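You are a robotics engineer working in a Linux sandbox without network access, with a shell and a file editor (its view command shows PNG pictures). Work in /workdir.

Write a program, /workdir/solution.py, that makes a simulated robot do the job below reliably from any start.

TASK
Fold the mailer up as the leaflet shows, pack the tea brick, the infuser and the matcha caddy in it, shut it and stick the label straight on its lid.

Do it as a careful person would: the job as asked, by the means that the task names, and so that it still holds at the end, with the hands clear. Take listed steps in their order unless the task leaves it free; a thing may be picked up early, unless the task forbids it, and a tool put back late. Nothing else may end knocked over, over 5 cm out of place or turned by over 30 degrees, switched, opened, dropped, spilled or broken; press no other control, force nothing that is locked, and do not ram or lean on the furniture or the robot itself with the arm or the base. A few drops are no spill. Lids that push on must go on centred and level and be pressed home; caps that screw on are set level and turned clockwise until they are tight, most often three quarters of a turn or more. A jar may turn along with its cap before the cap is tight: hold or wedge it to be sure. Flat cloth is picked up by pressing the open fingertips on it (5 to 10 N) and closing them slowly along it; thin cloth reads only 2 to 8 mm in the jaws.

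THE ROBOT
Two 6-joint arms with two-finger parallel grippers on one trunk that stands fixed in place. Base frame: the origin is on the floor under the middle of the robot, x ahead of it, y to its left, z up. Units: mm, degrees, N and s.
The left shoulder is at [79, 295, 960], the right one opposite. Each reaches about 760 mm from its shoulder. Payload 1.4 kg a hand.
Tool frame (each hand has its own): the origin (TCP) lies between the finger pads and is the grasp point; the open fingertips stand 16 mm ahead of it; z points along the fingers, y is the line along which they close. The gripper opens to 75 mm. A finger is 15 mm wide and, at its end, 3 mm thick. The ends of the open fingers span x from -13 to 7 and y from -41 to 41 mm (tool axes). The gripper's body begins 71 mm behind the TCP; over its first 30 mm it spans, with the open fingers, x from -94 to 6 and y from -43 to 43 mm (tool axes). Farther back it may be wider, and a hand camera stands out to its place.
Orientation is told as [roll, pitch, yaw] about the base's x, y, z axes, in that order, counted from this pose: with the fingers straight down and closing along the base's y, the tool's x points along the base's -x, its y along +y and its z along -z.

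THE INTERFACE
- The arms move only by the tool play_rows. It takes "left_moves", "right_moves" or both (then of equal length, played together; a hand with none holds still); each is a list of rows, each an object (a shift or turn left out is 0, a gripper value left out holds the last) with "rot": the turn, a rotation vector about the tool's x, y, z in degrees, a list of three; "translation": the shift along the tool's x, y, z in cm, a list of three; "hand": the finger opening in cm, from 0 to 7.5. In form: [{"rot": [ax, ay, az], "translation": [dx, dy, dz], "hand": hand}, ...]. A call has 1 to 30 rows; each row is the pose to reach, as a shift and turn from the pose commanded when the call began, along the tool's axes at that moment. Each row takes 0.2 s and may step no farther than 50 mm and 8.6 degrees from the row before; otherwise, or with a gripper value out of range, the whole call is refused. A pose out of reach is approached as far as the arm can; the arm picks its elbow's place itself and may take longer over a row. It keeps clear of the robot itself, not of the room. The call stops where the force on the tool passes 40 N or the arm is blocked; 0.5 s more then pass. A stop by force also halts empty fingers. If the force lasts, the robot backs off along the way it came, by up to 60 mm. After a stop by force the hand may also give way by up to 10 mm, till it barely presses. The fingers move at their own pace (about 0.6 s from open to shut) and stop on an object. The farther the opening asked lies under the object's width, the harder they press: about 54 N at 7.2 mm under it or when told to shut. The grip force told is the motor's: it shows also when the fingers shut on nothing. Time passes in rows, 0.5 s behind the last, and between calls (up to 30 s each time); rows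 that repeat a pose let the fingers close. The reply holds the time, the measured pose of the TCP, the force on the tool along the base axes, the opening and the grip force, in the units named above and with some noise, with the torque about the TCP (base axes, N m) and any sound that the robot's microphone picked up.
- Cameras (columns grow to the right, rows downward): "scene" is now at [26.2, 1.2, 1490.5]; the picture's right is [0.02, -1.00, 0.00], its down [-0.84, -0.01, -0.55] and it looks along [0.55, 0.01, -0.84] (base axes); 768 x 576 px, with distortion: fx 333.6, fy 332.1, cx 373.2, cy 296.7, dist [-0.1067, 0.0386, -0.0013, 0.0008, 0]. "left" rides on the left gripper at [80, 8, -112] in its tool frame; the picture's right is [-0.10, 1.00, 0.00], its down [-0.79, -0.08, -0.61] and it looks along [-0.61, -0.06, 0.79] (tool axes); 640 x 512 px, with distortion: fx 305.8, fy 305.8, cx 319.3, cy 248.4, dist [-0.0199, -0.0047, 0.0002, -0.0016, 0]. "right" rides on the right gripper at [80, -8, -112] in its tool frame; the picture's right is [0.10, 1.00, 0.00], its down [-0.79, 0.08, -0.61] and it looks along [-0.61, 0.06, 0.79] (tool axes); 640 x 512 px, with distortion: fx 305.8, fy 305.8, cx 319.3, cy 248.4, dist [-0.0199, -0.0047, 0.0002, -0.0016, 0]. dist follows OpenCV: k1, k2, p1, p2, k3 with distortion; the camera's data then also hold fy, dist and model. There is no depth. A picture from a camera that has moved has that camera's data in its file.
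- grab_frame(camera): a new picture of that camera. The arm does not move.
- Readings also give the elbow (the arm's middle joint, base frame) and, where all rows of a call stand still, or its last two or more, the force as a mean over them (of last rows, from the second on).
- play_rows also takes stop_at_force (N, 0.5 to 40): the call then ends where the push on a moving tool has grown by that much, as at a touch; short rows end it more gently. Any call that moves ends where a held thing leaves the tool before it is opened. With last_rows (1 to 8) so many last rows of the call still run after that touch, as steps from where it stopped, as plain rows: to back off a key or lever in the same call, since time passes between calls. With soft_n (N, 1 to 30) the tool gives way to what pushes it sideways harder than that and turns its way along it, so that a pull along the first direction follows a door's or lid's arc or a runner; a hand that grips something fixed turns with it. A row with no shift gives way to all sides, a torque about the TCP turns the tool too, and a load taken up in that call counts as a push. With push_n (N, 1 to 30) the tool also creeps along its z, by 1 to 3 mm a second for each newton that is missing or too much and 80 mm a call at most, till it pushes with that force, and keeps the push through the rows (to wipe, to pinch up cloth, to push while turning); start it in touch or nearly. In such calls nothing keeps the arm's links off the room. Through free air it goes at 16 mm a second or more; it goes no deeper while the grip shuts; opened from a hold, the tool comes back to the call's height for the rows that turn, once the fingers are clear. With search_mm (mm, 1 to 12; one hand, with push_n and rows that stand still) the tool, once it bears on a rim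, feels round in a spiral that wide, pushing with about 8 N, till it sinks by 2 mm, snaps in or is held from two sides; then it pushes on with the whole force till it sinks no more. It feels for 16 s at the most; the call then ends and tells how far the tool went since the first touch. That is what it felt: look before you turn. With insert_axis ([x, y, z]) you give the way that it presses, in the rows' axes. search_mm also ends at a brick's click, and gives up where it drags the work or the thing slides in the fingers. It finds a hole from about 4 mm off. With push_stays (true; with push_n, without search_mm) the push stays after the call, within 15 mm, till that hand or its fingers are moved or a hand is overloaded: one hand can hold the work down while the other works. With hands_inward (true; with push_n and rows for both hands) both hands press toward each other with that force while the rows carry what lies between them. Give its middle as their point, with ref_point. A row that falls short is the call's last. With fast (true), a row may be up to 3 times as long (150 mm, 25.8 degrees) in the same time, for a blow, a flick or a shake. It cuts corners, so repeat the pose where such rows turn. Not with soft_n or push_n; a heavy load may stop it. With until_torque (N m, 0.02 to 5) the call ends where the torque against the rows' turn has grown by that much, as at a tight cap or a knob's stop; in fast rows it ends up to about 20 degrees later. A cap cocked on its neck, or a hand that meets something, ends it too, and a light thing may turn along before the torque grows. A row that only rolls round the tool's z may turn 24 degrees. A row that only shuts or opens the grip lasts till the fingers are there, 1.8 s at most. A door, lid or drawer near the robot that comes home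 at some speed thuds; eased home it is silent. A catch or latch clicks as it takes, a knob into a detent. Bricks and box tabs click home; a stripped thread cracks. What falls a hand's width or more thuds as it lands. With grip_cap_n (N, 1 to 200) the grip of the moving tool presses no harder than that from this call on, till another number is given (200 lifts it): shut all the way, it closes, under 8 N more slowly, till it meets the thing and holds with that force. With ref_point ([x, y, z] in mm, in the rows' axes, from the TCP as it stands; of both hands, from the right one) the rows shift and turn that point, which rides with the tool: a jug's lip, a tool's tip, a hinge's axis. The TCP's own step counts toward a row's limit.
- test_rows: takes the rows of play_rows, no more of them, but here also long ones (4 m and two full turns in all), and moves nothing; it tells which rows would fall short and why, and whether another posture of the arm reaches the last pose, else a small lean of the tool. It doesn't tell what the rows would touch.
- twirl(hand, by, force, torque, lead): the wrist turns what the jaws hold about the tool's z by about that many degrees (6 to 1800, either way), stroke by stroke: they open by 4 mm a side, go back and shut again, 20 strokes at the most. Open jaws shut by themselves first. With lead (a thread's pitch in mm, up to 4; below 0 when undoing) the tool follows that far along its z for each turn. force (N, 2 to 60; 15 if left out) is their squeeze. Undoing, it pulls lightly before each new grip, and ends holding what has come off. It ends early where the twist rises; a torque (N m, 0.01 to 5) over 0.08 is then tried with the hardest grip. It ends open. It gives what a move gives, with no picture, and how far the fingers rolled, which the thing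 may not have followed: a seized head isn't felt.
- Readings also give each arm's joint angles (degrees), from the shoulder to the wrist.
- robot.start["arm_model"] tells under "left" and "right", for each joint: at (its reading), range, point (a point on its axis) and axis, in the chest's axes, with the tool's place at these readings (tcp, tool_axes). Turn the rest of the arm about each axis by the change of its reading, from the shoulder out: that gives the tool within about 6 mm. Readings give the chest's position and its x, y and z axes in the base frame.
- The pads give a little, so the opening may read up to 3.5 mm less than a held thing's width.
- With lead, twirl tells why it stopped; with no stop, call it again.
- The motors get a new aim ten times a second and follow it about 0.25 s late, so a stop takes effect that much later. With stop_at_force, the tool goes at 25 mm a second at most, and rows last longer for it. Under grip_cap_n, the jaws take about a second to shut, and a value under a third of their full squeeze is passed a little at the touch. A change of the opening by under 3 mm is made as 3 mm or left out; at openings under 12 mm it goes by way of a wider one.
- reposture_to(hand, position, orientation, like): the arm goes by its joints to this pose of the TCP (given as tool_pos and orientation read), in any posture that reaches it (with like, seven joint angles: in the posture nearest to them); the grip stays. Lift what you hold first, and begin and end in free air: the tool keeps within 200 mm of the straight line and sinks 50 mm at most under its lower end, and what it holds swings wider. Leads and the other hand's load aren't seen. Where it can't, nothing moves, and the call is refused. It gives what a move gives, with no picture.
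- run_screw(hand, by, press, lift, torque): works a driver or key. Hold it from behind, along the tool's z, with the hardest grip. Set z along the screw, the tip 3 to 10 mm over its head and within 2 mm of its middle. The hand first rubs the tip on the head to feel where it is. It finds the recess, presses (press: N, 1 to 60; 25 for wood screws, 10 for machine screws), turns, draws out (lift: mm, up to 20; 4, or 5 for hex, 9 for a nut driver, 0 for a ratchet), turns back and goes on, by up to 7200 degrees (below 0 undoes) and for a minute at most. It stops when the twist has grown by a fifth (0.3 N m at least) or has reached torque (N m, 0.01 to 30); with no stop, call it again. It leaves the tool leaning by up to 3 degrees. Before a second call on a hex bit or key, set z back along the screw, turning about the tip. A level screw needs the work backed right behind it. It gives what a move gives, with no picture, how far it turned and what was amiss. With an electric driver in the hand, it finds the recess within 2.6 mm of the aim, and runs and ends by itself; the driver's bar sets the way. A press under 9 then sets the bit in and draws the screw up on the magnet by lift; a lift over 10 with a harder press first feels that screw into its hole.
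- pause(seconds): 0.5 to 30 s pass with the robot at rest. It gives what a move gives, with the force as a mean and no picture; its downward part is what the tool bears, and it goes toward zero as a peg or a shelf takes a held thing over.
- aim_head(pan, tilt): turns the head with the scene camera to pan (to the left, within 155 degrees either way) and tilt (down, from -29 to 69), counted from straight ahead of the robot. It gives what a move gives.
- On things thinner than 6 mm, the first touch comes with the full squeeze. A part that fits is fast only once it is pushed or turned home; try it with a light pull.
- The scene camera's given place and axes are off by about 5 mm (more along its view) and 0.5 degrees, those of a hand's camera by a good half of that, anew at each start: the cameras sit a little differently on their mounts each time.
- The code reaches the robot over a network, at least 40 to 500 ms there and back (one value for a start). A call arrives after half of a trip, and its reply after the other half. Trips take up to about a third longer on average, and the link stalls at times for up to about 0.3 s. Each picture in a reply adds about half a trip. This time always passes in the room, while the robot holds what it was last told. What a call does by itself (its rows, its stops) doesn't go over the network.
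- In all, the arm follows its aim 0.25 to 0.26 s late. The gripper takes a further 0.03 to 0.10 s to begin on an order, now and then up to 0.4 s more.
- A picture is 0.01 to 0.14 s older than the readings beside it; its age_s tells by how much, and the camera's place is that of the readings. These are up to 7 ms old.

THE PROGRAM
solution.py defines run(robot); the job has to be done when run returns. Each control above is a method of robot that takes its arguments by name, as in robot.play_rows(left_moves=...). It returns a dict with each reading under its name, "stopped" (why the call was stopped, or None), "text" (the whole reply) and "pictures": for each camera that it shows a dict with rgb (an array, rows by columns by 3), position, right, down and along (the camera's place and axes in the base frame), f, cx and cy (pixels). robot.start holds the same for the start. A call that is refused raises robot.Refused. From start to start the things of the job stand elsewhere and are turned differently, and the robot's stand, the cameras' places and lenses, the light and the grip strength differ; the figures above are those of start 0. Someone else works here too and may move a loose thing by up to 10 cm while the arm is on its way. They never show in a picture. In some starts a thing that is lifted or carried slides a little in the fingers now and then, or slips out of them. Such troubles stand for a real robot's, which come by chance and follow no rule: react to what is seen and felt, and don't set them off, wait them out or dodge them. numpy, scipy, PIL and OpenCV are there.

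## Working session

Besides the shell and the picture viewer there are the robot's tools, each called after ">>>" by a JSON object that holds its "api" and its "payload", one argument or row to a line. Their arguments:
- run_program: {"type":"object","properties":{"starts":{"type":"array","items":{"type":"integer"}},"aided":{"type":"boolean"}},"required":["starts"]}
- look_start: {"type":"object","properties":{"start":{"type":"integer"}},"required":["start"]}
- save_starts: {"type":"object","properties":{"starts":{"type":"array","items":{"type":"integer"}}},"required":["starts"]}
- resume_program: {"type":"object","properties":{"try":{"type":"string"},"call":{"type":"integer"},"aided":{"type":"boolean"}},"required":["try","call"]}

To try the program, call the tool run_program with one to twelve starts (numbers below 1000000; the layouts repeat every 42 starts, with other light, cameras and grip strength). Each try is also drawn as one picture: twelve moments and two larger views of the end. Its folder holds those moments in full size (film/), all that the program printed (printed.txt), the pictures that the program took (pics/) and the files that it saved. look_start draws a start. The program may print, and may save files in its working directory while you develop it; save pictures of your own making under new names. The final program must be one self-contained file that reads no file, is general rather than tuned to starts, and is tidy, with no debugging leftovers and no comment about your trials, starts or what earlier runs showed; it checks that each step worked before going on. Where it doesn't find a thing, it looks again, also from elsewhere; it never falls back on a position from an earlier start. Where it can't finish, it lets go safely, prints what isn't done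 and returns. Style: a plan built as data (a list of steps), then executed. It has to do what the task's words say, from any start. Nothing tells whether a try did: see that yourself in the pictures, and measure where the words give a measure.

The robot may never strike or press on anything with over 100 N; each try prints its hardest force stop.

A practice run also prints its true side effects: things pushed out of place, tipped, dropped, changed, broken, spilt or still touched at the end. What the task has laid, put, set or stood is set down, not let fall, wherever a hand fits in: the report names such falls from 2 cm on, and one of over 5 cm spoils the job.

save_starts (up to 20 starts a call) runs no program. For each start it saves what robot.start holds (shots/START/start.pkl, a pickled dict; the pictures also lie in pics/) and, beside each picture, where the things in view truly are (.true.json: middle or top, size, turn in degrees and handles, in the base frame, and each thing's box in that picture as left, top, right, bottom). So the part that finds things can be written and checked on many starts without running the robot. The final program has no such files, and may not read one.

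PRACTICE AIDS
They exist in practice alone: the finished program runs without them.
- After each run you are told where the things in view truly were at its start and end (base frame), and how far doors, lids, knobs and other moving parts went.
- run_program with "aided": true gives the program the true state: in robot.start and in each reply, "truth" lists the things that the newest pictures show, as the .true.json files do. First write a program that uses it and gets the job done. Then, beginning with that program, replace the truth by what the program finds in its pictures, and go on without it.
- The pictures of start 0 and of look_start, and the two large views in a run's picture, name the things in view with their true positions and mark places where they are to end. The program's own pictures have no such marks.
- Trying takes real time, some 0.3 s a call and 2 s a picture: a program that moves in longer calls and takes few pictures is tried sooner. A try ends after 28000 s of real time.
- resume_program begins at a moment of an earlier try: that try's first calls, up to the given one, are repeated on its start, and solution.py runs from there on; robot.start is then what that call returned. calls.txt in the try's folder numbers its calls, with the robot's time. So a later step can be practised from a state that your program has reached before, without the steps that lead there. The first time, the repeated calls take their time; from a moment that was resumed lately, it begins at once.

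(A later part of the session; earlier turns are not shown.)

>>> {"api": "run_program", "payload": {
  "starts": [4],
  "aided": true
}}

```text
start 4: the program crashed; ended at 4 s after 7 calls; force stops 0; side effects: none; picture: runs/002_start4/film.png
truly, at the start (base frame, mm): mailer middle [442.0, -27.0, 741.0], turned -95.0 degrees; tea brick middle [533.0, 321.0, 755.0], turned -93.0 degrees; mailer inside top [446.0, -27.0, 743.0], turned -95.0 degrees; infuser middle [616.0, 316.0, 757.0], turned -97.0 degrees; matcha caddy middle [454.0, 339.0, 757.0], turned -97.0 degrees; label middle [450.0, -351.0, 815.0], turned -58.0 degrees; label feeder middle [484.0, -329.0, 777.0], turned -58.0 degrees; mailer right inner wall middle [427.0, -209.0, 741.0], turned to 0.0 degrees (shut 90.0, open 0.0); mailer right wall top middle [429.0, -178.0, 741.0], turned to 0.0 degrees (shut 90.0, open 0.0); mailer right front ear middle [351.0, -134.0, 741.0], turned to -0.0 degrees (shut 90.0, open 0.0); mailer right outer wall middle [432.0, -148.0, 741.0], turned to -0.0 degrees (shut 90.0, open 0.0); order tray middle [538.0, 325.0, 744.0], turned -97.0 degrees; mailer right back ear middle [514.0, -148.0, 741.0], turned to 0.0 degrees (shut 90.0, open 0.0)
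truly, at the end (base frame, mm): mailer middle [442.0, -27.0, 741.0], turned -95.0 degrees; tea brick middle [533.0, 321.0, 755.0], turned -93.0 degrees; mailer inside top [446.0, -27.0, 743.0], turned -95.0 degrees; infuser middle [616.0, 316.0, 757.0], turned -97.0 degrees; matcha caddy middle [454.0, 339.0, 757.0], turned -97.0 degrees; label middle [450.0, -351.0, 815.0], turned -58.0 degrees; mailer left back ear middle [533.0, 80.0, 741.0], turned to 0.0 degrees (shut 90.0, open 0.0); mailer left lid wing middle [615.0, 61.0, 741.0], turned to 0.0 degrees (shut 90.0, open 0.0); mailer left outer wall middle [452.0, 94.0, 741.0], turned to -0.0 degrees (shut 90.0, open 0.0); mailer left wall top middle [454.0, 124.0, 741.0], turned to 0.0 degrees (shut 90.0, open 0.0); mailer back wall middle [525.0, -34.0, 741.0], turned to -0.0 degrees (shut 90.0, open 0.0); mailer left inner wall middle [457.0, 154.0, 741.0], turned to 0.0 degrees (shut 90.0, open 0.0); mailer lid middle [606.0, -40.0, 741.0], turned to -0.0 degrees (shut 90.0, open 0.0); mailer left front ear middle [370.0, 93.0, 741.0], turned to -0.0 degrees (shut 90.0, open 0.0); mailer tuck flap middle [683.0, -47.0, 741.0], turned to -0.0 degrees (shut 90.0, open 0.0); mailer front wall middle [359.0, -20.0, 741.0], turned to 0.0 degrees (shut 90.0, open 0.0)
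truly, parts that move: mailer right inner wall turns from 90 (shut) to 0 (open) degrees: 0 at the start, 0 to 0 on the way, 0 at the end; mailer right wall top turns from 90 (shut) to 0 (open) degrees: 0 at the start, 0 to 0 on the way, 0 at the end; mailer right front ear turns from 90 (shut) to 0 (open) degrees: -0 at the start, -0 to -0 on the way, -0 at the end; mailer right outer wall turns from 90 (shut) to 0 (open) degrees: -0 at the start, -0 to -0 on the way, -0 at the end; mailer right back ear turns from 90 (shut) to 0 (open) degrees: 0 at the start, 0 to 0 on the way, 0 at the end; mailer left back ear turns from 90 (shut) to 0 (open) degrees: 0 at the start, 0 to 0 on the way, 0 at the end; mailer left lid wing turns from 90 (shut) to 0 (open) degrees: 0 at the start, 0 to 0 on the way, 0 at the end; mailer left outer wall turns from 90 (shut) to 0 (open) degrees: -0 at the start, -0 to -0 on the way, -0 at the end
'name': 'mailer right wall top', 'centre': [429.0, -178.0, 741.0], 'moves': 'turns', 'axis': [-1.0, 0.08, 0.0], 'pivot': [430.0, -175.0, 741.0], 'now': 0.0, 'shut_open': [90.0, 0.0]}, {'name': 'mailer right front ear', 'centre': [351.0, -134.0, 741.0], 'handles': [[353.0, -154.0, 741.0]], 'moves': 'turns', 'axis': [-1.0, 0.08, 0.0], 'pivot': [351.0, -110.0, 741.0], 'now': -0.0, 'shut_open': [90.0, 0.0]}, {'name': 'mailer right outer wall', 'centre': [432.0, -148.0, 741.0], 'moves': 'turns', 'axis': [-1.0, 0.08, 0.0], 'pivot': [434.0, -120.0, 741.0], 'now': -0.0, 'shut_open': [90.0, 0.0]}, {'name': 'order tray', 'centre': [538.0, 325.0, 744.0], 'size': [150.0, 260.0, 9.0], 'yaw': -97.0, 'tilt': 0, 'foot_top_z': [740.0, 749.0]}, {'name': 'mailer right back ear', 'centre': [514.0, -148.0, 741.0], 'handles': [[508.0, -166.0, 741.0]], 'moves': 'turns',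 'axis': [-1.0, 0.08, 0.0], 'pivot': [518.0, -124.0, 741.0], 'now': 0.0, 'shut_open': [90.0, 0.0]}]
left hand would fall short: row 1 (row 1: joint 4 at its end (1 is at the shoulder); short by 273.0 mm and 0.0 degrees; no clear posture reaches the last pose from here)
5.28019380569458 t: 3.2
left_tool_pos: [536.6, 68.1, 905.1]
left_orientation: [-0.1, -35.2, -10.6]
left_ft_force: [-0.3, -1.1, 1.5]
left_moment: [0.05, 0.1, -0.1]
left_opening: 74.9
left_gripper_force: 0.0
left_joint angles: [27.8, 37.8, 0.0, 75.3, 32.9, 99.7, 14.2]
left_elbow: [221.2, 215.1, 1169.0]
right_tool_pos: [286.2, -428.9, 958.2]
right_orientation: [-0.8, -0.1, -0.4]
right_ft_force: [1.5, 0.1, -0.4]
right_moment: [0.01, 0.06, -0.01]
right_opening: 74.9
right_gripper_force: 0.0
right_joint angles: [-25.1, 5.8, 0.0, 103.5, 70.3, 90.7, -24.8]
right_elbow: [102.1, -319.8, 1222.9]
chest position: [0.1, -0.1, 960.0]
chest axes: [[1.0, -0.0002, 0.0], [0.0002, 1.0, 0.0], [0.0, 0.0, 1.0]]
head pan, tilt: [-6.2, 55.0]
Traceback (most recent call last):
  File "solution.py", line 16, in run
    r=robot.reposture_to(hand='left',position=[380,0,900],orientation=[0,15,-10]); print(time.time()-t0,r['text'])
Refused: it found no way there; nothing moved
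```

```bash
cd /workdir; ls -R runs | head -60; cat runs/002_start4/calls.txt; cut -c1-400 runs/002_start4/printed.txt | head -48
```

```text
runs:
002_start4

runs/002_start4:
calls.txt
film
film.png
pics
printed.txt
solution.py

runs/002_start4/film:
00_0s.png
01_0s.png
02_1s.png
03_1s.png
04_1s.png
05_1s.png
06_4s.png
07_4s.png
08_4s.png
09_4s.png
10_4s.png
11_4s.png

runs/002_start4/pics:
000_left.json
000_left.png
000_right.json
000_right.png
000_scene.json
000_scene.png
002_scene.json
002_scene.png
005_left.json
005_left.png
006_scene.json
006_scene.png
1 1.1 s play_rows
2 1.2 s grab_frame
3 1.5 s test_rows
4 3.2 s reposture_to
5 3.4 s grab_frame
6 3.6 s grab_frame
['stopped', 'text', 't', 'left_tool_pos', 'left_orientation', 'left_ft_force', 'left_moment', 'left_opening', 'left_gripper_force', 'left_joint angles', 'left_elbow', 'right_tool_pos', 'right_orientation', 'right_ft_force', 'right_moment', 'right_opening', 'right_gripper_force', 'right_joint angles', 'right_elbow', 'chest position', 'chest axes', 'head pan, tilt', 'truth', 'pictures', 'arm_model']
1.4999206066131592 ['stopped', 'text', 't', 'left_tool_pos', 'left_orientation', 'left_ft_force', 'left_moment', 'left_opening', 'left_gripper_force', 'left_joint angles', 'left_elbow', 'right_tool_pos', 'right_orientation', 'right_ft_force', 'right_moment', 'right_opening', 'right_gripper_force', 'right_joint angles', 'right_elbow', "left joints allow a turn about the tool's z of", 'chest positio
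t: 1.1
left_tool_pos: [234.3, 492.2, 967.0]
left_orientation: [0.7, -0.1, 0.1]
left_ft_force: [1.8, 1.0, 1.5]
left_moment: [-0.04, 0.04, 0.03]
left_opening: 74.9
left_gripper_force: 0.0
left_joint angles: [-41.1, 3.7, 0.0, 103.7, 72.1, 90.5, -41.0]
left_elbow: [87.9, 324.1, 1223.2]
right_tool_pos: [286.4, -428.6, 958.2]
right_orientation: [-0.8, -0.1, -0.3]
right_ft_force: [0.4, -0.5, 0.5]
right_moment: [0.02, -0.01, 0.02]
right_opening: 74.9
right_gripper_force: 0.1
right_joint angles: [-25.1, 5.8, 0.0, 103.5, 70.3, 90.7, -24.8]
right_elbow: [102.1, -319.8, 1222.9]
left joints allow a turn about the tool's z of: [70.0, -170.0]
chest position: [0.1, 0.0, 960.0]
chest axes: [[1.0, 0.0, 0.0], [0.0, 1.0, 0.0], [0.0, 0.0, 1.0]]
head pan, tilt: [-6.2, 55.0]
3.0844156742095947 ['stopped', 'text', 'taken', 'truth', 'pictures'] ['scene']
taken
[{'name': 'mailer', 'centre': [442.0, -27.0, 741.0], 'size': [186.0, 111.0, 3.0], 'yaw': -95.0, 'tilt': 0, 'foot_top_z': [740.0, 743.0]}, {'name': 'tea brick', 'centre': [533.0, 321.0, 755.0], 'size': [76.0, 46.0, 19.0], 'yaw': -93.0, 'tilt': 0, 'foot_top_z': [746.0, 765.0]}, {'name': 'mailer inside', 'top': [446.0, -27.0, 743.0], 'size': [142.0, 84.0], 'yaw': -95.0}, {'name': 'infuser', 'centre':
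left hand would fall short: row 1 (row 1: joint 4 at its end (1 is at the shoulder); short by 273.0 mm and 0.0 degrees; no clear posture reaches the last pose from here)
5.28019380569458 t: 3.2
left_tool_pos: [536.6, 68.1, 905.1]
left_orientation: [-0.1, -35.2, -10.6]
left_ft_force: [-0.3, -1.1, 1.5]
left_moment: [0.05, 0.1, -0.1]
left_opening: 74.9
left_gripper_force: 0.0
left_joint angles: [27.8, 37.8, 0.0, 75.3, 32.9, 99.7, 14.2]
left_elbow: [221.2, 215.1, 1169.0]
right_tool_pos: [286.2, -428.9, 958.2]
right_orientation: [-0.8, -0.1, -0.4]
right_ft_force: [1.5, 0.1, -0.4]
right_moment: [0.01, 0.06, -0.01]
right_opening: 74.9
right_gripper_force: 0.0
right_joint angles: [-25.1, 5.8, 0.0, 103.5, 70.3, 90.7, -24.8]
right_elbow: [102.1, -319.8, 1222.9]
chest position: [0.1, -0.1, 960.0]
chest axes: [[1.0, -0.0002, 0.0], [0.0002, 1.0, 0.0], [0.0, 0.0, 1.0]]
head pan, tilt: [-6.2, 55.0]
Traceback (most recent call last):
```

View /workdir/runs/002_start4/film.png

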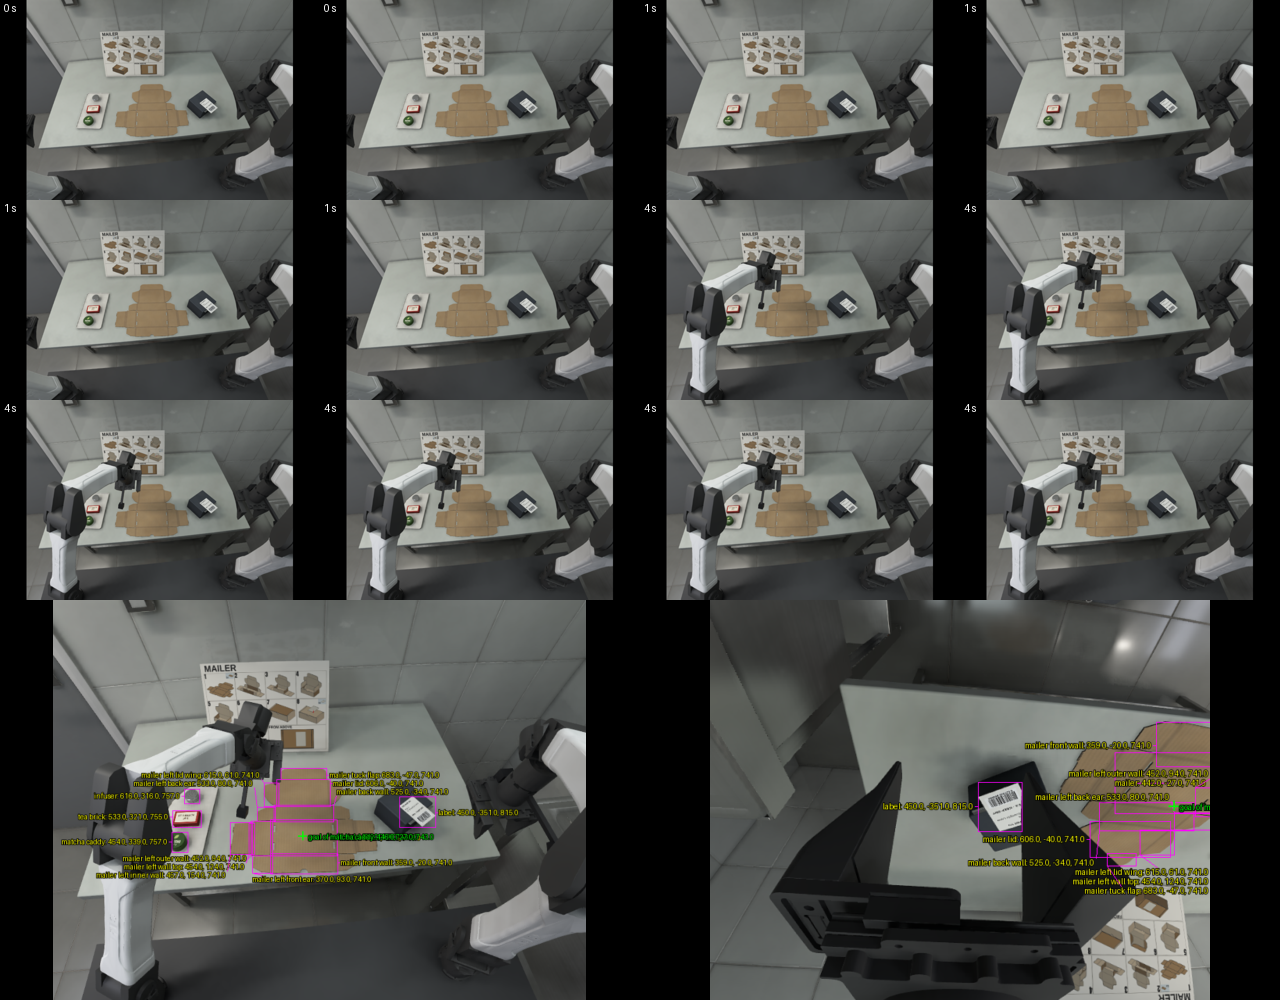

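```bash
cd /workdir; cat > dev/kin.py <<'EOF'
import numpy as np, pickle
from scipy.spatial.transform import Rotation as Rot
R0=np.diag([-1.,1,-1])
def ori2R(o): return Rot.from_euler('xyz',o,degrees=True).as_matrix()@R0
def R2ori(R): return Rot.from_matrix(R@R0.T).as_euler('xyz',degrees=True)
def rotm(axis,deg):
    a=np.radians(deg); x,y,z=axis; K=np.array([[0,-z,y],[z,0,-x],[-y,x,0]])
    return np.eye(3)+np.sin(a)*K+(1-np.cos(a))*K@K
J=[0,1,3,4,5,6]
class Arm:
    def __init__(s,m,chest=(0,0,960.)):
        s.at=np.array(m['at'])[J]; s.rng=np.array(m['range'])[J]
        s.pt=np.array(m['point'])[J]+chest; ax=np.array(m['axis'])[J]; s.ax=ax/np.linalg.norm(ax,axis=1)[:,None]
        s.tcp=np.array(m['tcp'])+chest; s.R=Rot.from_matrix(np.array(m['tool_axes']).T).as_matrix()
    def fk(s,q):
        R=np.eye(3); t=np.zeros(3); P=[];A=[]
        for i in range(6):
            P.append(R@s.pt[i]+t); A.append(R@s.ax[i])
            Ri=rotm(s.ax[i],q[i]-s.at[i]); t=t+R@(s.pt[i]-Ri@s.pt[i]); R=R@Ri
        return R@s.tcp+t,R@s.R,np.array(P),np.array(A)
    def jac(s,q):
        p,R,P,A=s.fk(q); return np.vstack([np.cross(A,p-P).T,A.T])
    def ik(s,p,R,q=None):
        q=np.array(s.at if q is None else q,float)
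        for _ in range(60):
            pp,RR,P,A=s.fk(q)
            e=np.r_[p-pp,200*Rot.from_matrix(R@RR.T).as_rotvec()]
            if np.linalg.norm(e)<.05: break
            Jm=np.vstack([np.cross(A,pp-P).T,200*A.T])
            d=np.degrees(np.linalg.solve(Jm.T@Jm+25*np.eye(6),Jm.T@e))
            q+=d*min(1,20/np.abs(d).max())
        margin=np.minimum(q-s.rng[:,0],s.rng[:,1]-q)
        return q,(margin.min() if np.linalg.norm(e)<1 else -99)
def arms(s=4):
    d=pickle.load(open(f'/workdir/shots/{s}/start.pkl','rb'))
    return {h:Arm(d['arm_model'][h]) for h in ('left','right')}
EOF
cd dev; python3 -c "
from kin import *
np.set_printoptions(precision=1,suppress=True,linewidth=150)
A=arms(); a=A['left']
p,R,P,Ax=a.fk([27.8, 37.8, 75.3, 32.9, 99.7, 14.2]); print(p,R2ori(R))
p,R,P,Ax=a.fk([0,0,90,0,90,0]); print(p,R2ori(R));print(P,Ax)
for x in (250,350,450,550,650):
  for pitch in (-80,-60,-30,0,20,40,60):
    print(x,pitch,*a.ik(np.array([x,0,760]),ori2R([0,pitch,0])))
"
python3 -c "
from PIL import Image
a=Image.open('/workdir/runs/002_start4/pics/005_left.png').rotate(180).resize((1280,1024),Image.LANCZOS)
a.save('/tmp/a.png')"
```

```text
[536.4  68.5 905. ] [ -0.1 -35.2 -10.6]
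[ 565.3  300.  1239.9] [ 23. -90. -23.]
[[  60.   300.   919.1]
 [  80.   300.   960. ]
 [  80.   300.  1224. ]
 [ 325.   299.9 1284. ]
 [ 399.   300.  1323.5]
 [ 434.3  300.  1283.9]] [[ 0.  0. -1.]
 [ 0.  1.  0.]
 [ 0.  1. -0.]
 [ 0.  1.  0.]
 [ 0. -0.  1.]
 [-1.  0.  0.]]
250 -80 [ 83.6  46.5 135.6 -34.5 168.1  57. ] 9.866880893359308
250 -60 [ 77.2  34.7 133.   -8.6 147.6  65.6] 30.36317450289698
250 -30 [ 64.2  29.7 123.4  12.8 116.8  60.9] 51.605686602244276
250 0 [ 52.   39.6 104.5  35.9  90.   52.1] 52.07443492469356
250 20 [46.1 52.5 87.  54.6 75.7 44.4] 33.41011752571004
250 40 [42.2 70.1 64.2 77.6 64.4 34.8] 10.417233247006237
250 60 [ 40.1 102.3  13.8 116.8  56.1  22.9] -28.786441772540968
350 -80 [ 66.   54.7 133.3 -74.6 154.1  21.3] 13.37485744538786
350 -60 [ 60.8  39.1 128.9 -28.2 139.1  41.8] 38.91007986961242
350 -30 [ 50.8  37.3 110.3  12.4 112.8  46.7] 64.71856156252748
350 0 [41.9 52.1 80.6 47.3 90.  41.9] 40.681166252274195
350 20 [37.7 71.1 49.5 75.5 77.9 36. ] 12.548528622807538
350 40 [ 34.8  92.5  16.8 104.4  68.3  28.5] -99
350 60 [ 33.1 102.8   9.  121.9  61.2  19.2] -99
450 -80 [ 52.1  58.8 120.4 -73.2 141.   12.6] 14.80870224329928
450 -60 [ 48.2  46.3 115.  -30.3 130.2  29.2] 47.76083368338959
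450 -30 [ 41.   48.6  89.   18.8 109.2  37. ] 68.84154025802687
450 0 [34.7 76.3 32.6 71.1 90.  34.7] 16.856769798801707
450 20 [31.5 91.4  7.8 96.6 79.6 30.4] -99
450 40 [ 29.3  99.8   0.  113.7  71.3  24.4] -99
450 60 [ 26.8 105.1  -5.8 120.1  61.6  24. ] -99
550 -80 [ 41.9  64.8 101.1 -62.6 131.2   8.9] 25.441201348944055
550 -60 [ 39.2  56.3  93.3 -22.9 123.2  22.2] 54.81680600647417
550 -30 [ 34.   66.8  53.3  34.3 106.2  30.3] 51.16261098077064
550 0 [29.3 91.1  3.2 83.9 90.  29.5] -99
550 20 [26.8 96.7 -5.2 95.9 80.7 28. ] -99
550 40 [25.1 85.  28.2 98.8 74.3 21.6] -99
550 60 [ 23.8  92.5  22.8 115.8  70.1  15.4] -99
650 -80 [ 34.7  75.7  72.7 -46.4 124.1   6.8] 41.637120557628954
650 -60 [ 32.7  72.3  59.1  -7.  117.9  17.8] 45.70706997864109
650 -30 [ 28.8  90.3   6.9  54.8 103.9  25.3] -99
650 0 [25.3 77.6 31.1 64.5 90.  25.8] -99
650 20 [23.2 83.3 23.6 86.7 82.6 22.9] -99
650 40 [ 21.6  89.   17.6 102.1  77.   19.6] -99
650 60 [ 20.3  93.5  12.7 110.7  70.4  18.4] -99
```

View /tmp/a.png

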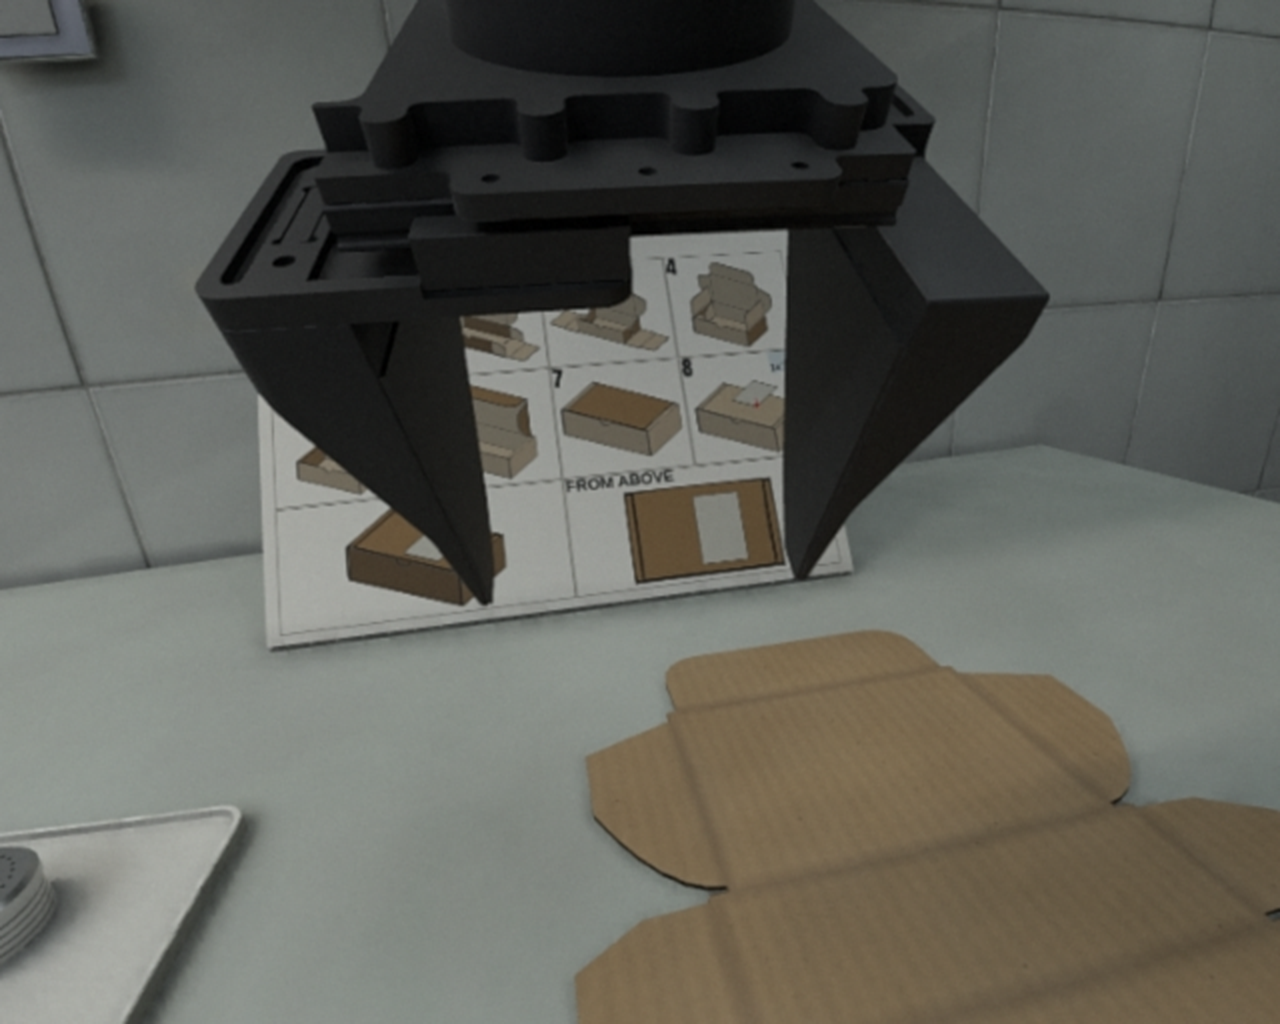

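```bash
cd /workdir; cat > dev/lib0.py <<'EOF'
import time
np.set_printoptions(precision=1,suppress=True,linewidth=170)
TIP=16.
def V(*a): return np.array(a,float)
def unit(v): v=np.asarray(v,float); return v/np.linalg.norm(v)
class Rig:
    def __init__(s,robot,model=None):
        s.robot=robot; s.last=robot.start; s.cmd={}; s.grip={}; s.t0=time.time(); s.n=0
        if 'left_tool_pos' not in s.last: s.last=robot.pause(seconds=0.5)
        for h in ('left','right'):
            s.cmd[h]=s.read(h); s.grip[h]=s.last[h+'_opening']
    def read(s,h):
        R=ori2R(s.last[h+'_orientation']); return V(*s.last[h+'_tool_pos'])+TIP*R[:,2],R
    def force(s,h): return V(*s.last[h+'_ft_force'])
    def jump(s,h,p,R):
        s.last=s.robot.reposture_to(hand=h,position=list(map(float,p-TIP*R[:,2])),orientation=list(map(float,R2ori(R)))); s.cmd[h]=(V(*p),R)
    def go(s,step=25,turn=8,opts={},**paths):
        n=max(len(v) for v in paths.values()); rows={h:[] for h in paths}; cur={h:s.cmd[h]+(s.grip[h],) for h in paths}
        for i in range(n):
            nxt={}
            for h,v in paths.items():
                w=v[min(i,len(v)-1)]; w=tuple(w)+(None,)*(3-len(w))
                nxt[h]=tuple(c if a is None else a for a,c in zip(w,cur[h]))
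            rv={h:Rot.from_matrix(nxt[h][1]@cur[h][1].T).as_rotvec() for h in paths}
            k=int(np.ceil(max(max(np.linalg.norm(nxt[h][0]-cur[h][0])/step,np.degrees(np.linalg.norm(rv[h]))/turn,1e-3) for h in paths)))
            for h in paths:
                for j in range(1,k+1):
                    rows[h].append((cur[h][0]+(nxt[h][0]-cur[h][0])*j/k,Rot.from_rotvec(rv[h]*j/k).as_matrix()@cur[h][1],nxt[h][2]))
            cur=nxt
        m=len(next(iter(rows.values())))
        for a in range(0,m,30):
            kw={}
            for h in paths:
                p0,Rc=s.cmd[h]; p0=p0-TIP*Rc[:,2]
                kw[h+'_moves']=[dict(translation=(Rc.T@(p-TIP*R[:,2]-p0)/10).tolist(),rot=Rot.from_matrix(Rc.T@R).as_rotvec(degrees=True).tolist(),hand=float(np.clip(g,0,75))/10) for p,R,g in rows[h][a:a+30]]
            s.last=s.robot.play_rows(**kw,**opts); s.n+=1
            for h in paths:
                p,R,g=rows[h][a:a+30][-1]; s.cmd[h]=(p,R); s.grip[h]=g
            extra=[l for l in s.last['text'].split('\n') if not l.startswith(('t:','left_','right_','chest','head','left joints','right joints'))]
            if extra: print('   NOTE',extra)
            if s.last['stopped']:
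                print('   STOPPED',s.last['stopped'])
                for h in paths: s.cmd[h]=s.read(h)
                return False
        return True
    def show(s,h,tag=''):
        p,R=s.read(h); print(f"{tag:10s} t={s.last['t']:.1f} {h[0]} cmd{s.cmd[h][0]} at{p} dR{Rot.from_matrix(R@s.cmd[h][1].T).as_rotvec(degrees=True)} F{s.force(h)} g{s.last[h+'_opening']}")
    def truth(s,cam='scene',quiet=False):
        r=s.robot.grab_frame(camera=cam); T={t['name']:t for t in r.get('truth',[])}
        if not quiet: print('   truth:',{k[7:]:t['now'] for k,t in T.items() if 'now' in t and abs(t['now'])>1},[(T['mailer']['centre'],T['mailer']['yaw'],T['mailer']['tilt'])] if 'mailer' in T else '', 'seen',len(T))
        return T
EOF
cat > dev/e.py <<'EOF'
def run(robot):
    g=Rig(robot)
    g.jump('left',V(380,60,900),ori2R([0,0,0])); g.jump('right',V(380,-120,900),ori2R([0,-50,90]))
    robot.grab_frame(camera='right')
    g.jump('left',V(380,60,900),ori2R([0,0,-90])); robot.grab_frame(camera='right')
    g.go(left=[(None,None,0)]*4,right=[(None,None,0)]*4); robot.grab_frame(camera='right')
    RL=ori2R([0,-35,-70]); RR=ori2R([0,-30,45])
    g.go(left=[(V(400,20,790),RL)],right=[(V(262,-80,790),RR)]); g.show('left'); g.show('right')
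    for z in (760,750,745,740,735,730):
        g.go(left=[(V(400,20,z),RL)],right=[(V(262,-80,z),RR)]); g.show('left'); g.show('right')
    for z in (725,720,715):
        g.go(left=[(V(400,20,z),RL)]); g.show('left')
    g.truth('right')
    for x in (272,282,292,302):
        g.go(step=5,right=[(V(x,-80,733),RR)]); g.show('right')
    g.truth('right')
    for x,z in ((304,750),(308,765),(318,775),(335,780)):
        g.go(step=4,right=[(V(x,-80,z),RR)]); g.show('right'); g.truth('right')
    g.truth('scene')
    g.go(step=8,right=[(V(270,-80,800),RR)]); g.truth('right')
    print(time.time()-g.t0)
EOF
cat dev/kin.py dev/lib0.py dev/e.py > solution.py
```

```text
(no output)
```

>>> {"api": "run_program", "payload": {
  "starts": [1],
  "aided": true
}}

```text
start 1: the program ran to its end; ended at 31 s after 34 calls; force stops 0; side effects: to box is still touched; picture: runs/003_start1/film.png
truly, at the start (base frame, mm): mailer middle [392.0, -33.0, 741.0], turned -89.0 degrees; tea brick middle [466.0, 345.0, 755.0], turned -75.0 degrees; mailer inside top [396.0, -33.0, 743.0], turned -89.0 degrees; infuser middle [546.0, 365.0, 757.0], turned -79.0 degrees; matcha caddy middle [386.0, 338.0, 757.0], turned -79.0 degrees; label middle [458.0, -340.0, 815.0], turned -92.0 degrees; label feeder middle [498.0, -341.0, 777.0], turned -92.0 degrees; mailer right inner wall middle [396.0, -215.0, 741.0], turned to 0.0 degrees (shut 90.0, open 0.0); mailer right wall top middle [395.0, -185.0, 741.0], turned to 0.0 degrees (shut 90.0, open 0.0); order tray middle [470.0, 349.0, 744.0], turned -79.0 degrees; mailer right front ear middle [313.0, -149.0, 741.0], turned to -0.0 degrees (shut 90.0, open 0.0); mailer right outer wall middle [395.0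, -154.0, 741.0], turned to -0.0 degrees (shut 90.0, open 0.0); mailer right back ear middle [476.0, -146.0, 741.0], turned to 0.0 degrees (shut 90.0, open 0.0); mailer front wall middle [309.0, -35.0, 741.0], turned to 0.0 degrees (shut 90.0, open 0.0)
truly, at the end (base frame, mm): mailer middle [397.0, -38.0, 741.0], turned -89.0 degrees; tea brick middle [466.0, 345.0, 755.0], turned -75.0 degrees; mailer inside top [401.0, -38.0, 743.0], turned -89.0 degrees; matcha caddy middle [386.0, 338.0, 757.0], turned -79.0 degrees; label middle [458.0, -340.0, 815.0], turned -92.0 degrees; mailer left outer wall middle [395.0, 83.0, 741.0], turned to 0.0 degrees (shut 90.0, open 0.0); mailer left back ear middle [476.0, 77.0, 742.0], turned to 0.0 degrees (shut 90.0, open 0.0); mailer left wall top middle [394.0, 113.0, 742.0], turned to -0.0 degrees (shut 90.0, open 0.0); mailer back wall middle [480.0, -37.0, 741.0], turned to 0.0 degrees (shut 90.0, open 0.0); mailer left front ear middle [313.0, 74.0, 742.0], turned to 0.0 degrees (shut 90.0, open 0.0); mailer left inner wall middle [393.0, 144.0, 742.0], turned to -0.0 degrees (shut 90.0, open 0.0); mailer front wall middle [314.0, -40.0, 742.0], turned to 0.1 degrees (shut 90.0, open 0.0); mailer right front ear middle [318.0, -154.0, 742.0], turned to -0.0 degrees (shut 90.0, open 0.0); mailer left lid wing middle [560.0, 67.0, 742.0], turned to 0.0 degrees (shut 90.0, open 0.0); mailer lid middle [562.0, -35.0, 742.0], turned to -0.0 degrees (shut 90.0, open 0.0); mailer right outer wall middle [400.0, -159.0, 742.0], turned to 0.1 degrees (shut 90.0, open 0.0)
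truly, parts that move: mailer right inner wall turns from 90 (shut) to 0 (open) degrees: 0 at the start, 0 to 0 on the way, 0 at the end; mailer right wall top turns from 90 (shut) to 0 (open) degrees: 0 at the start, 0 to 0 on the way, -0 at the end; mailer right front ear turns from 90 (shut) to 0 (open) degrees: -0 at the start, -0 to -0 on the way, -0 at the end; mailer right outer wall turns from 90 (shut) to 0 (open) degrees: -0 at the start, -0 to 0.1 on the way, 0.1 at the end; mailer right back ear turns from 90 (shut) to 0 (open) degrees: 0 at the start, 0 to 0.1 on the way, 0.1 at the end; mailer front wall turns from 90 (shut) to 0 (open) degrees: 0 at the start, 0 to 0.1 on the way, 0.1 at the end; mailer left outer wall turns from 90 (shut) to 0 (open) degrees: -0 at the start, -0 to -0 on the way, 0 at the end; mailer left wall top turns from 90 (shut) to 0 (open) degrees: 0 at the start, 0 to 0 on the way, -0 at the end
740.] at[403.8  18.8 761.6] dR[ 0.1 -0.8 -0.1] F[0.5 0.1 2.2] g0.0
           t=12.5 r cmd[262. -80. 740.] at[271.6 -80.7 796.1] dR[ 1.3 -0.9  2.9] F[ 0.5 -0.8  0.9] g0.0
   NOTE ["right hand out of reach, approached as far as the arm can: row 1 (row 1: the arm would meet the robot's body; short by 5.0 mm and 0.0 degrees)"]
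           t=13.3 l cmd[400.  20. 735.] at[404.1  18.7 757.8] dR[-0.  -0.8 -0.1] F[-1.   0.6  2.4] g0.0
           t=13.3 r cmd[262. -80. 735.] at[271.6 -80.7 796.1] dR[ 1.3 -0.9  2.9] F[0.7 0.1 1.8] g0.0
   NOTE ["right hand out of reach, approached as far as the arm can: row 1 (row 1: the arm would meet the robot's body; short by 4.0 mm and 0.0 degrees)"]
           t=14.1 l cmd[400.  20. 730.] at[405.   17.5 757.4] dR[-0.3 -1.  -0.1] F[-0.6  0.9  5. ] g0.0
           t=14.1 r cmd[262. -80. 730.] at[271.5 -80.8 796. ] dR[ 1.3 -0.9  2.9] F[1.  0.5 1.6] g0.0
           t=14.9 l cmd[400.  20. 725.] at[406.2  16.1 756.9] dR[-0.8 -1.3 -0.1] F[-1.3  0.5  8.2] g0.0
           t=15.8 l cmd[400.  20. 720.] at[407.4  14.1 756.5] dR[-1.2 -1.5 -0. ] F[-3.8  2.8  9.4] g0.0
           t=16.6 l cmd[400.  20. 715.] at[408.9  12.1 756.7] dR[-1.8 -1.9 -0.2] F[-3.5  3.  11.7] g0.0
   truth: {} [([397.0, -38.0, 741.0], -89.0, 0)] seen 16
           t=18.0 r cmd[272. -80. 733.] at[277.  -83.1 795.3] dR[ 1.  -0.6  2.4] F[-4.7 -2.4 -0.2] g0.0
           t=19.0 r cmd[282. -80. 733.] at[286.3 -82.5 795.6] dR[ 1.1 -0.5  2.2] F[-2.5 -1.8  0.4] g0.0
           t=20.1 r cmd[292. -80. 733.] at[297.5 -81.1 796.1] dR[ 1.2 -0.5  2.2] F[-3.6 -1.7  0.5] g0.0
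           t=21.1 r cmd[302. -80. 733.] at[307.6 -81.7 796.6] dR[ 1.2 -0.7  2.2] F[-4.4 -2.1  0.8] g0.0
   truth: {} [([397.0, -38.0, 741.0], -89.0, 0)] seen 16
           t=22.9 r cmd[304. -80. 750.] at[307.3 -83.  807.8] dR[0.5 0.2 2.2] F[-0.4  0.7 -2.8] g0.0
   truth: {} [([397.0, -38.0, 741.0], -89.0, 0)] seen 16
           t=24.5 r cmd[308. -80. 765.] at[311.5 -81.6 821.9] dR[0.5 0.2 2.1] F[-0.2  0.3 -1.6] g0.0
   truth: {} [([397.0, -38.0, 741.0], -89.0, 0)] seen 16
           t=26.1 r cmd[318. -80. 775.] at[321.5 -81.7 833.2] dR[0.6 0.2 2.2] F[-2.1  0.7 -1.8] g0.0
   truth: {} [([397.0, -38.0, 741.0], -89.0, 0)] seen 16
           t=27.9 r cmd[335. -80. 780.] at[339.7 -81.2 844. ] dR[ 1.1 -0.5  2.3] F[-3.4 -2.2  0.4] g0.0
   truth: {} [([397.0, -38.0, 741.0], -89.0, 0)] seen 16
   truth: {} [([397.0, -38.0, 741.0], -89.0, 0)] seen 16
   truth: {} [([397.0, -38.0, 741.0], -89.0, 0)] seen 16
64.08561372756958
```

```bash
cd /workdir; cut -c1-200 runs/003_start1/printed.txt | head -22; ls runs/003_start1/pics | grep png | tr '\n' ' '
cat > dev/mont.py <<'EOF'
import sys
from PIL import Image, ImageDraw
# usage: mont.py cols width [crop=l,t,r,b] files...
cols=int(sys.argv[1]); w=int(sys.argv[2]); fs=sys.argv[3:]; crop=None
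if fs[0].startswith('crop='): crop=tuple(map(int,fs[0][5:].split(','))); fs=fs[1:]
ims=[]
for f in fs:
    a=Image.open(f).convert('RGB')
    if a.size==(640,512): a=a.rotate(180).crop((0,100,640,512))
    elif crop: a=a.crop(crop)
    a=a.resize((w,int(a.size[1]*w/a.size[0])),Image.LANCZOS); ImageDraw.Draw(a).text((3,3),f.split('/')[-1][:-4],fill=(255,255,0)); ims.append(a)
h=max(a.size[1] for a in ims)
im=Image.new('RGB',(cols*w,h*((len(ims)+cols-1)//cols)))
for i,a in enumerate(ims): im.paste(a,((i%cols)*w,(i//cols)*h))
im.save('/tmp/a.png')
EOF
cd runs/003_start1/pics; python3 /workdir/dev/mont.py 2 700 crop=150,100,650,430 003_right.png 005_right.png 007_right.png $(ls 0[23]*_scene.png)
```

```text
   NOTE ["right hand out of reach, approached as far as the arm can: row 7 (row 7: the arm would meet the robot's body; short by 9.0 mm and 3.0 degrees)"]
           t=9.2 l cmd[400.  20. 790.] at[403.2  19.3 790.6] dR[ 0.5 -0.3 -0.2] F[ 0.9 -2.3  1.6] g0.0
           t=9.2 r cmd[262. -80. 790.] at[272.3 -81.8 798. ] dR[ 1.3 -0.9  2.8] F[ 0.6 -1.3  1.5] g0.0
   NOTE ["right hand out of reach, approached as far as the arm can: row 1 (row 1: the arm would meet the robot's body; short by 13.0 mm and 0.0 degrees)"]
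           t=10.0 l cmd[400.  20. 760.] at[405.9  17.5 783.5] dR[-0.  -1.1 -0.1] F[-0.7  0.   1.9] g0.0
           t=10.0 r cmd[262. -80. 760.] at[271.6 -80.9 796.9] dR[ 1.3 -0.9  2.9] F[ 0.4 -1.   1.8] g0.0
   NOTE ["right hand out of reach, approached as far as the arm can: row 1 (row 1: the arm would meet the robot's body; short by 10.0 mm and 0.0 degrees)"]
           t=10.8 l cmd[400.  20. 750.] at[403.8  18.7 771.5] dR[ 0.2 -0.7 -0.1] F[ 0.5 -0.3  1.8] g0.0
           t=10.8 r cmd[262. -80. 750.] at[271.6 -80.9 796.9] dR[ 1.3 -0.9  2.9] F[0.9 0.4 2. ] g0.0
   NOTE ["right hand out of reach, approached as far as the arm can: row 1 (row 1: the arm would meet the robot's body; short by 4.0 mm and 0.0 degrees)"]
           t=11.6 l cmd[400.  20. 745.] at[404.3  18.7 767. ] dR[ 0.1 -0.8 -0.1] F[ 0.  -0.8  2.3] g0.0
           t=11.6 r cmd[262. -80. 745.] at[271.7 -80.7 796.1] dR[ 1.3 -0.9  2.9] F[-0.1  0.2  2. ] g0.0
   NOTE ["right hand out of reach, approached as far as the arm can: row 1 (row 1: the arm would meet the robot's body; short by 4.0 mm and 0.0 degrees)"]
           t=12.5 l cmd[400.  20. 740.] at[403.8  18.8 761.6] dR[ 0.1 -0.8 -0.1] F[0.5 0.1 2.2] g0.0
           t=12.5 r cmd[262. -80. 740.] at[271.6 -80.7 796.1] dR[ 1.3 -0.9  2.9] F[ 0.5 -0.8  0.9] g0.0
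   NOTE ["right hand out of reach, approached as far as the arm can: row 1 (row 1: the arm would meet the robot's body; short by 5.0 mm and 0.0 degrees)"]
           t=13.3 l cmd[400.  20. 735.] at[404.1  18.7 757.8] dR[-0.  -0.8 -0.1] F[-1.   0.6  2.4] g0.0
           t=13.3 r cmd[262. -80. 735.] at[271.6 -80.7 796.1] dR[ 1.3 -0.9  2.9] F[0.7 0.1 1.8] g0.0
   NOTE ["right hand out of reach, approached as far as the arm can: row 1 (row 1: the arm would meet the robot's body; short by 4.0 mm and 0.0 degrees)"]
           t=14.1 l cmd[400.  20. 730.] at[405.   17.5 757.4] dR[-0.3 -1.  -0.1] F[-0.6  0.9  5. ] g0.0
           t=14.1 r cmd[262. -80. 730.] at[271.5 -80.8 796. ] dR[ 1.3 -0.9  2.9] F[1.  0.5 1.6] g0.0
           t=14.9 l cmd[400.  20. 725.] at[406.2  16.1 756.9] dR[-0.8 -1.3 -0.1] F[-1.3  0.5  8.2] g0.0
000_left.png 000_right.png 000_scene.png 003_right.png 005_right.png 008_right.png 020_right.png 026_right.png 028_right.png 031_right.png 033_right.png 035_right.png 036_scene.png 038_right.png Traceback (most recent call last):
  File "/workdir/dev/mont.py", line 8, in <module>
    a=Image.open(f).convert('RGB')
      ~~~~~~~~~~^^^
    fp = builtins.open(filename, "rb")
FileNotFoundError: [Errno 2] No such file or directory: '007_right.png'
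```

View /tmp/a.png

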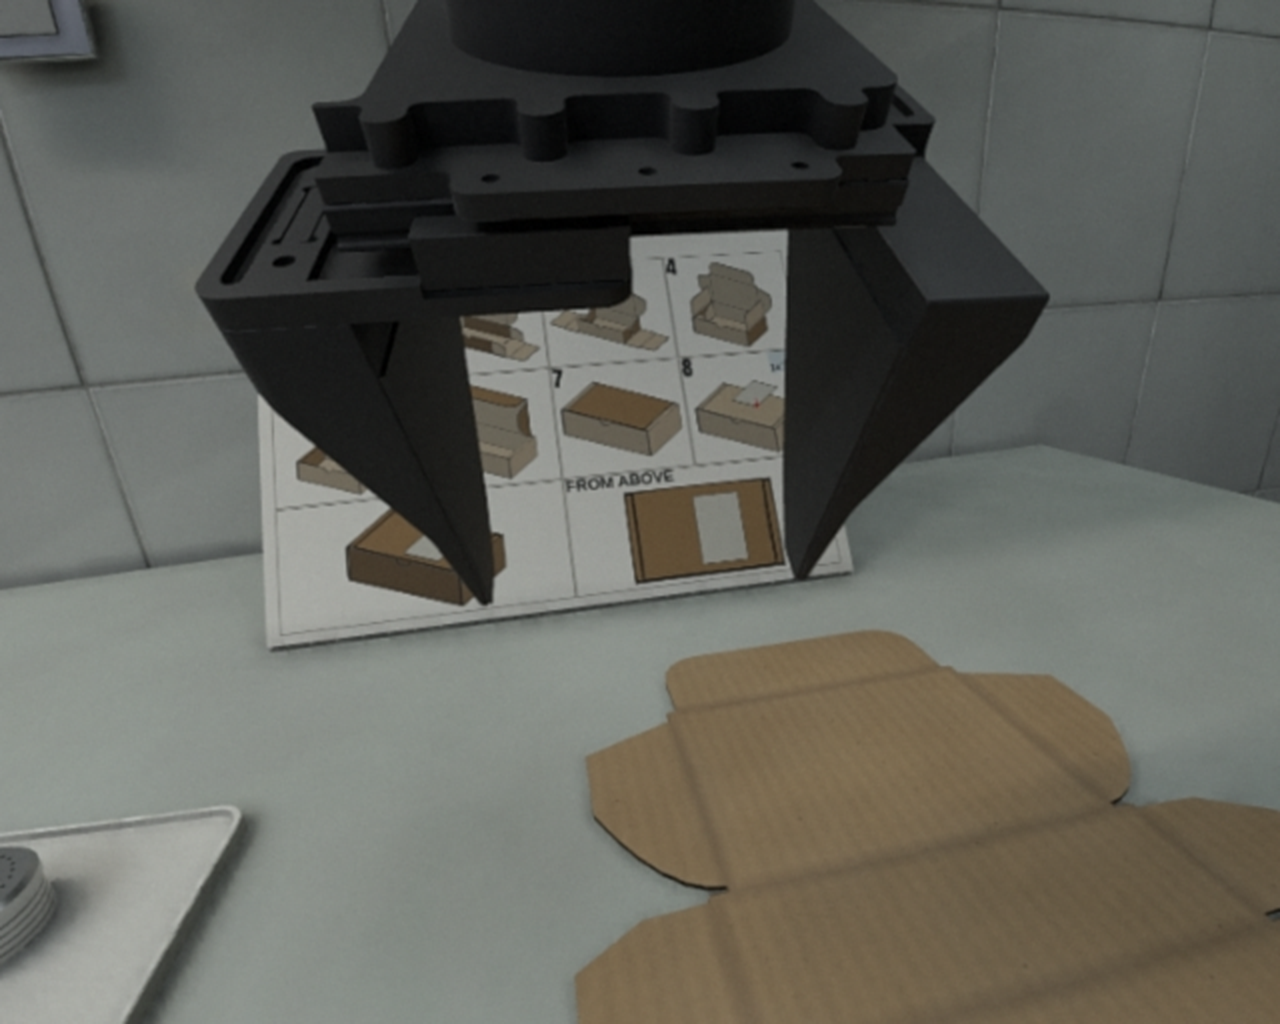

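```bash
cd /workdir/runs/003_start1/pics; python3 /workdir/dev/mont.py 2 640 crop=150,100,650,430 003_right.png 005_right.png 008_right.png 036_scene.png
```

```text
(no output)
```

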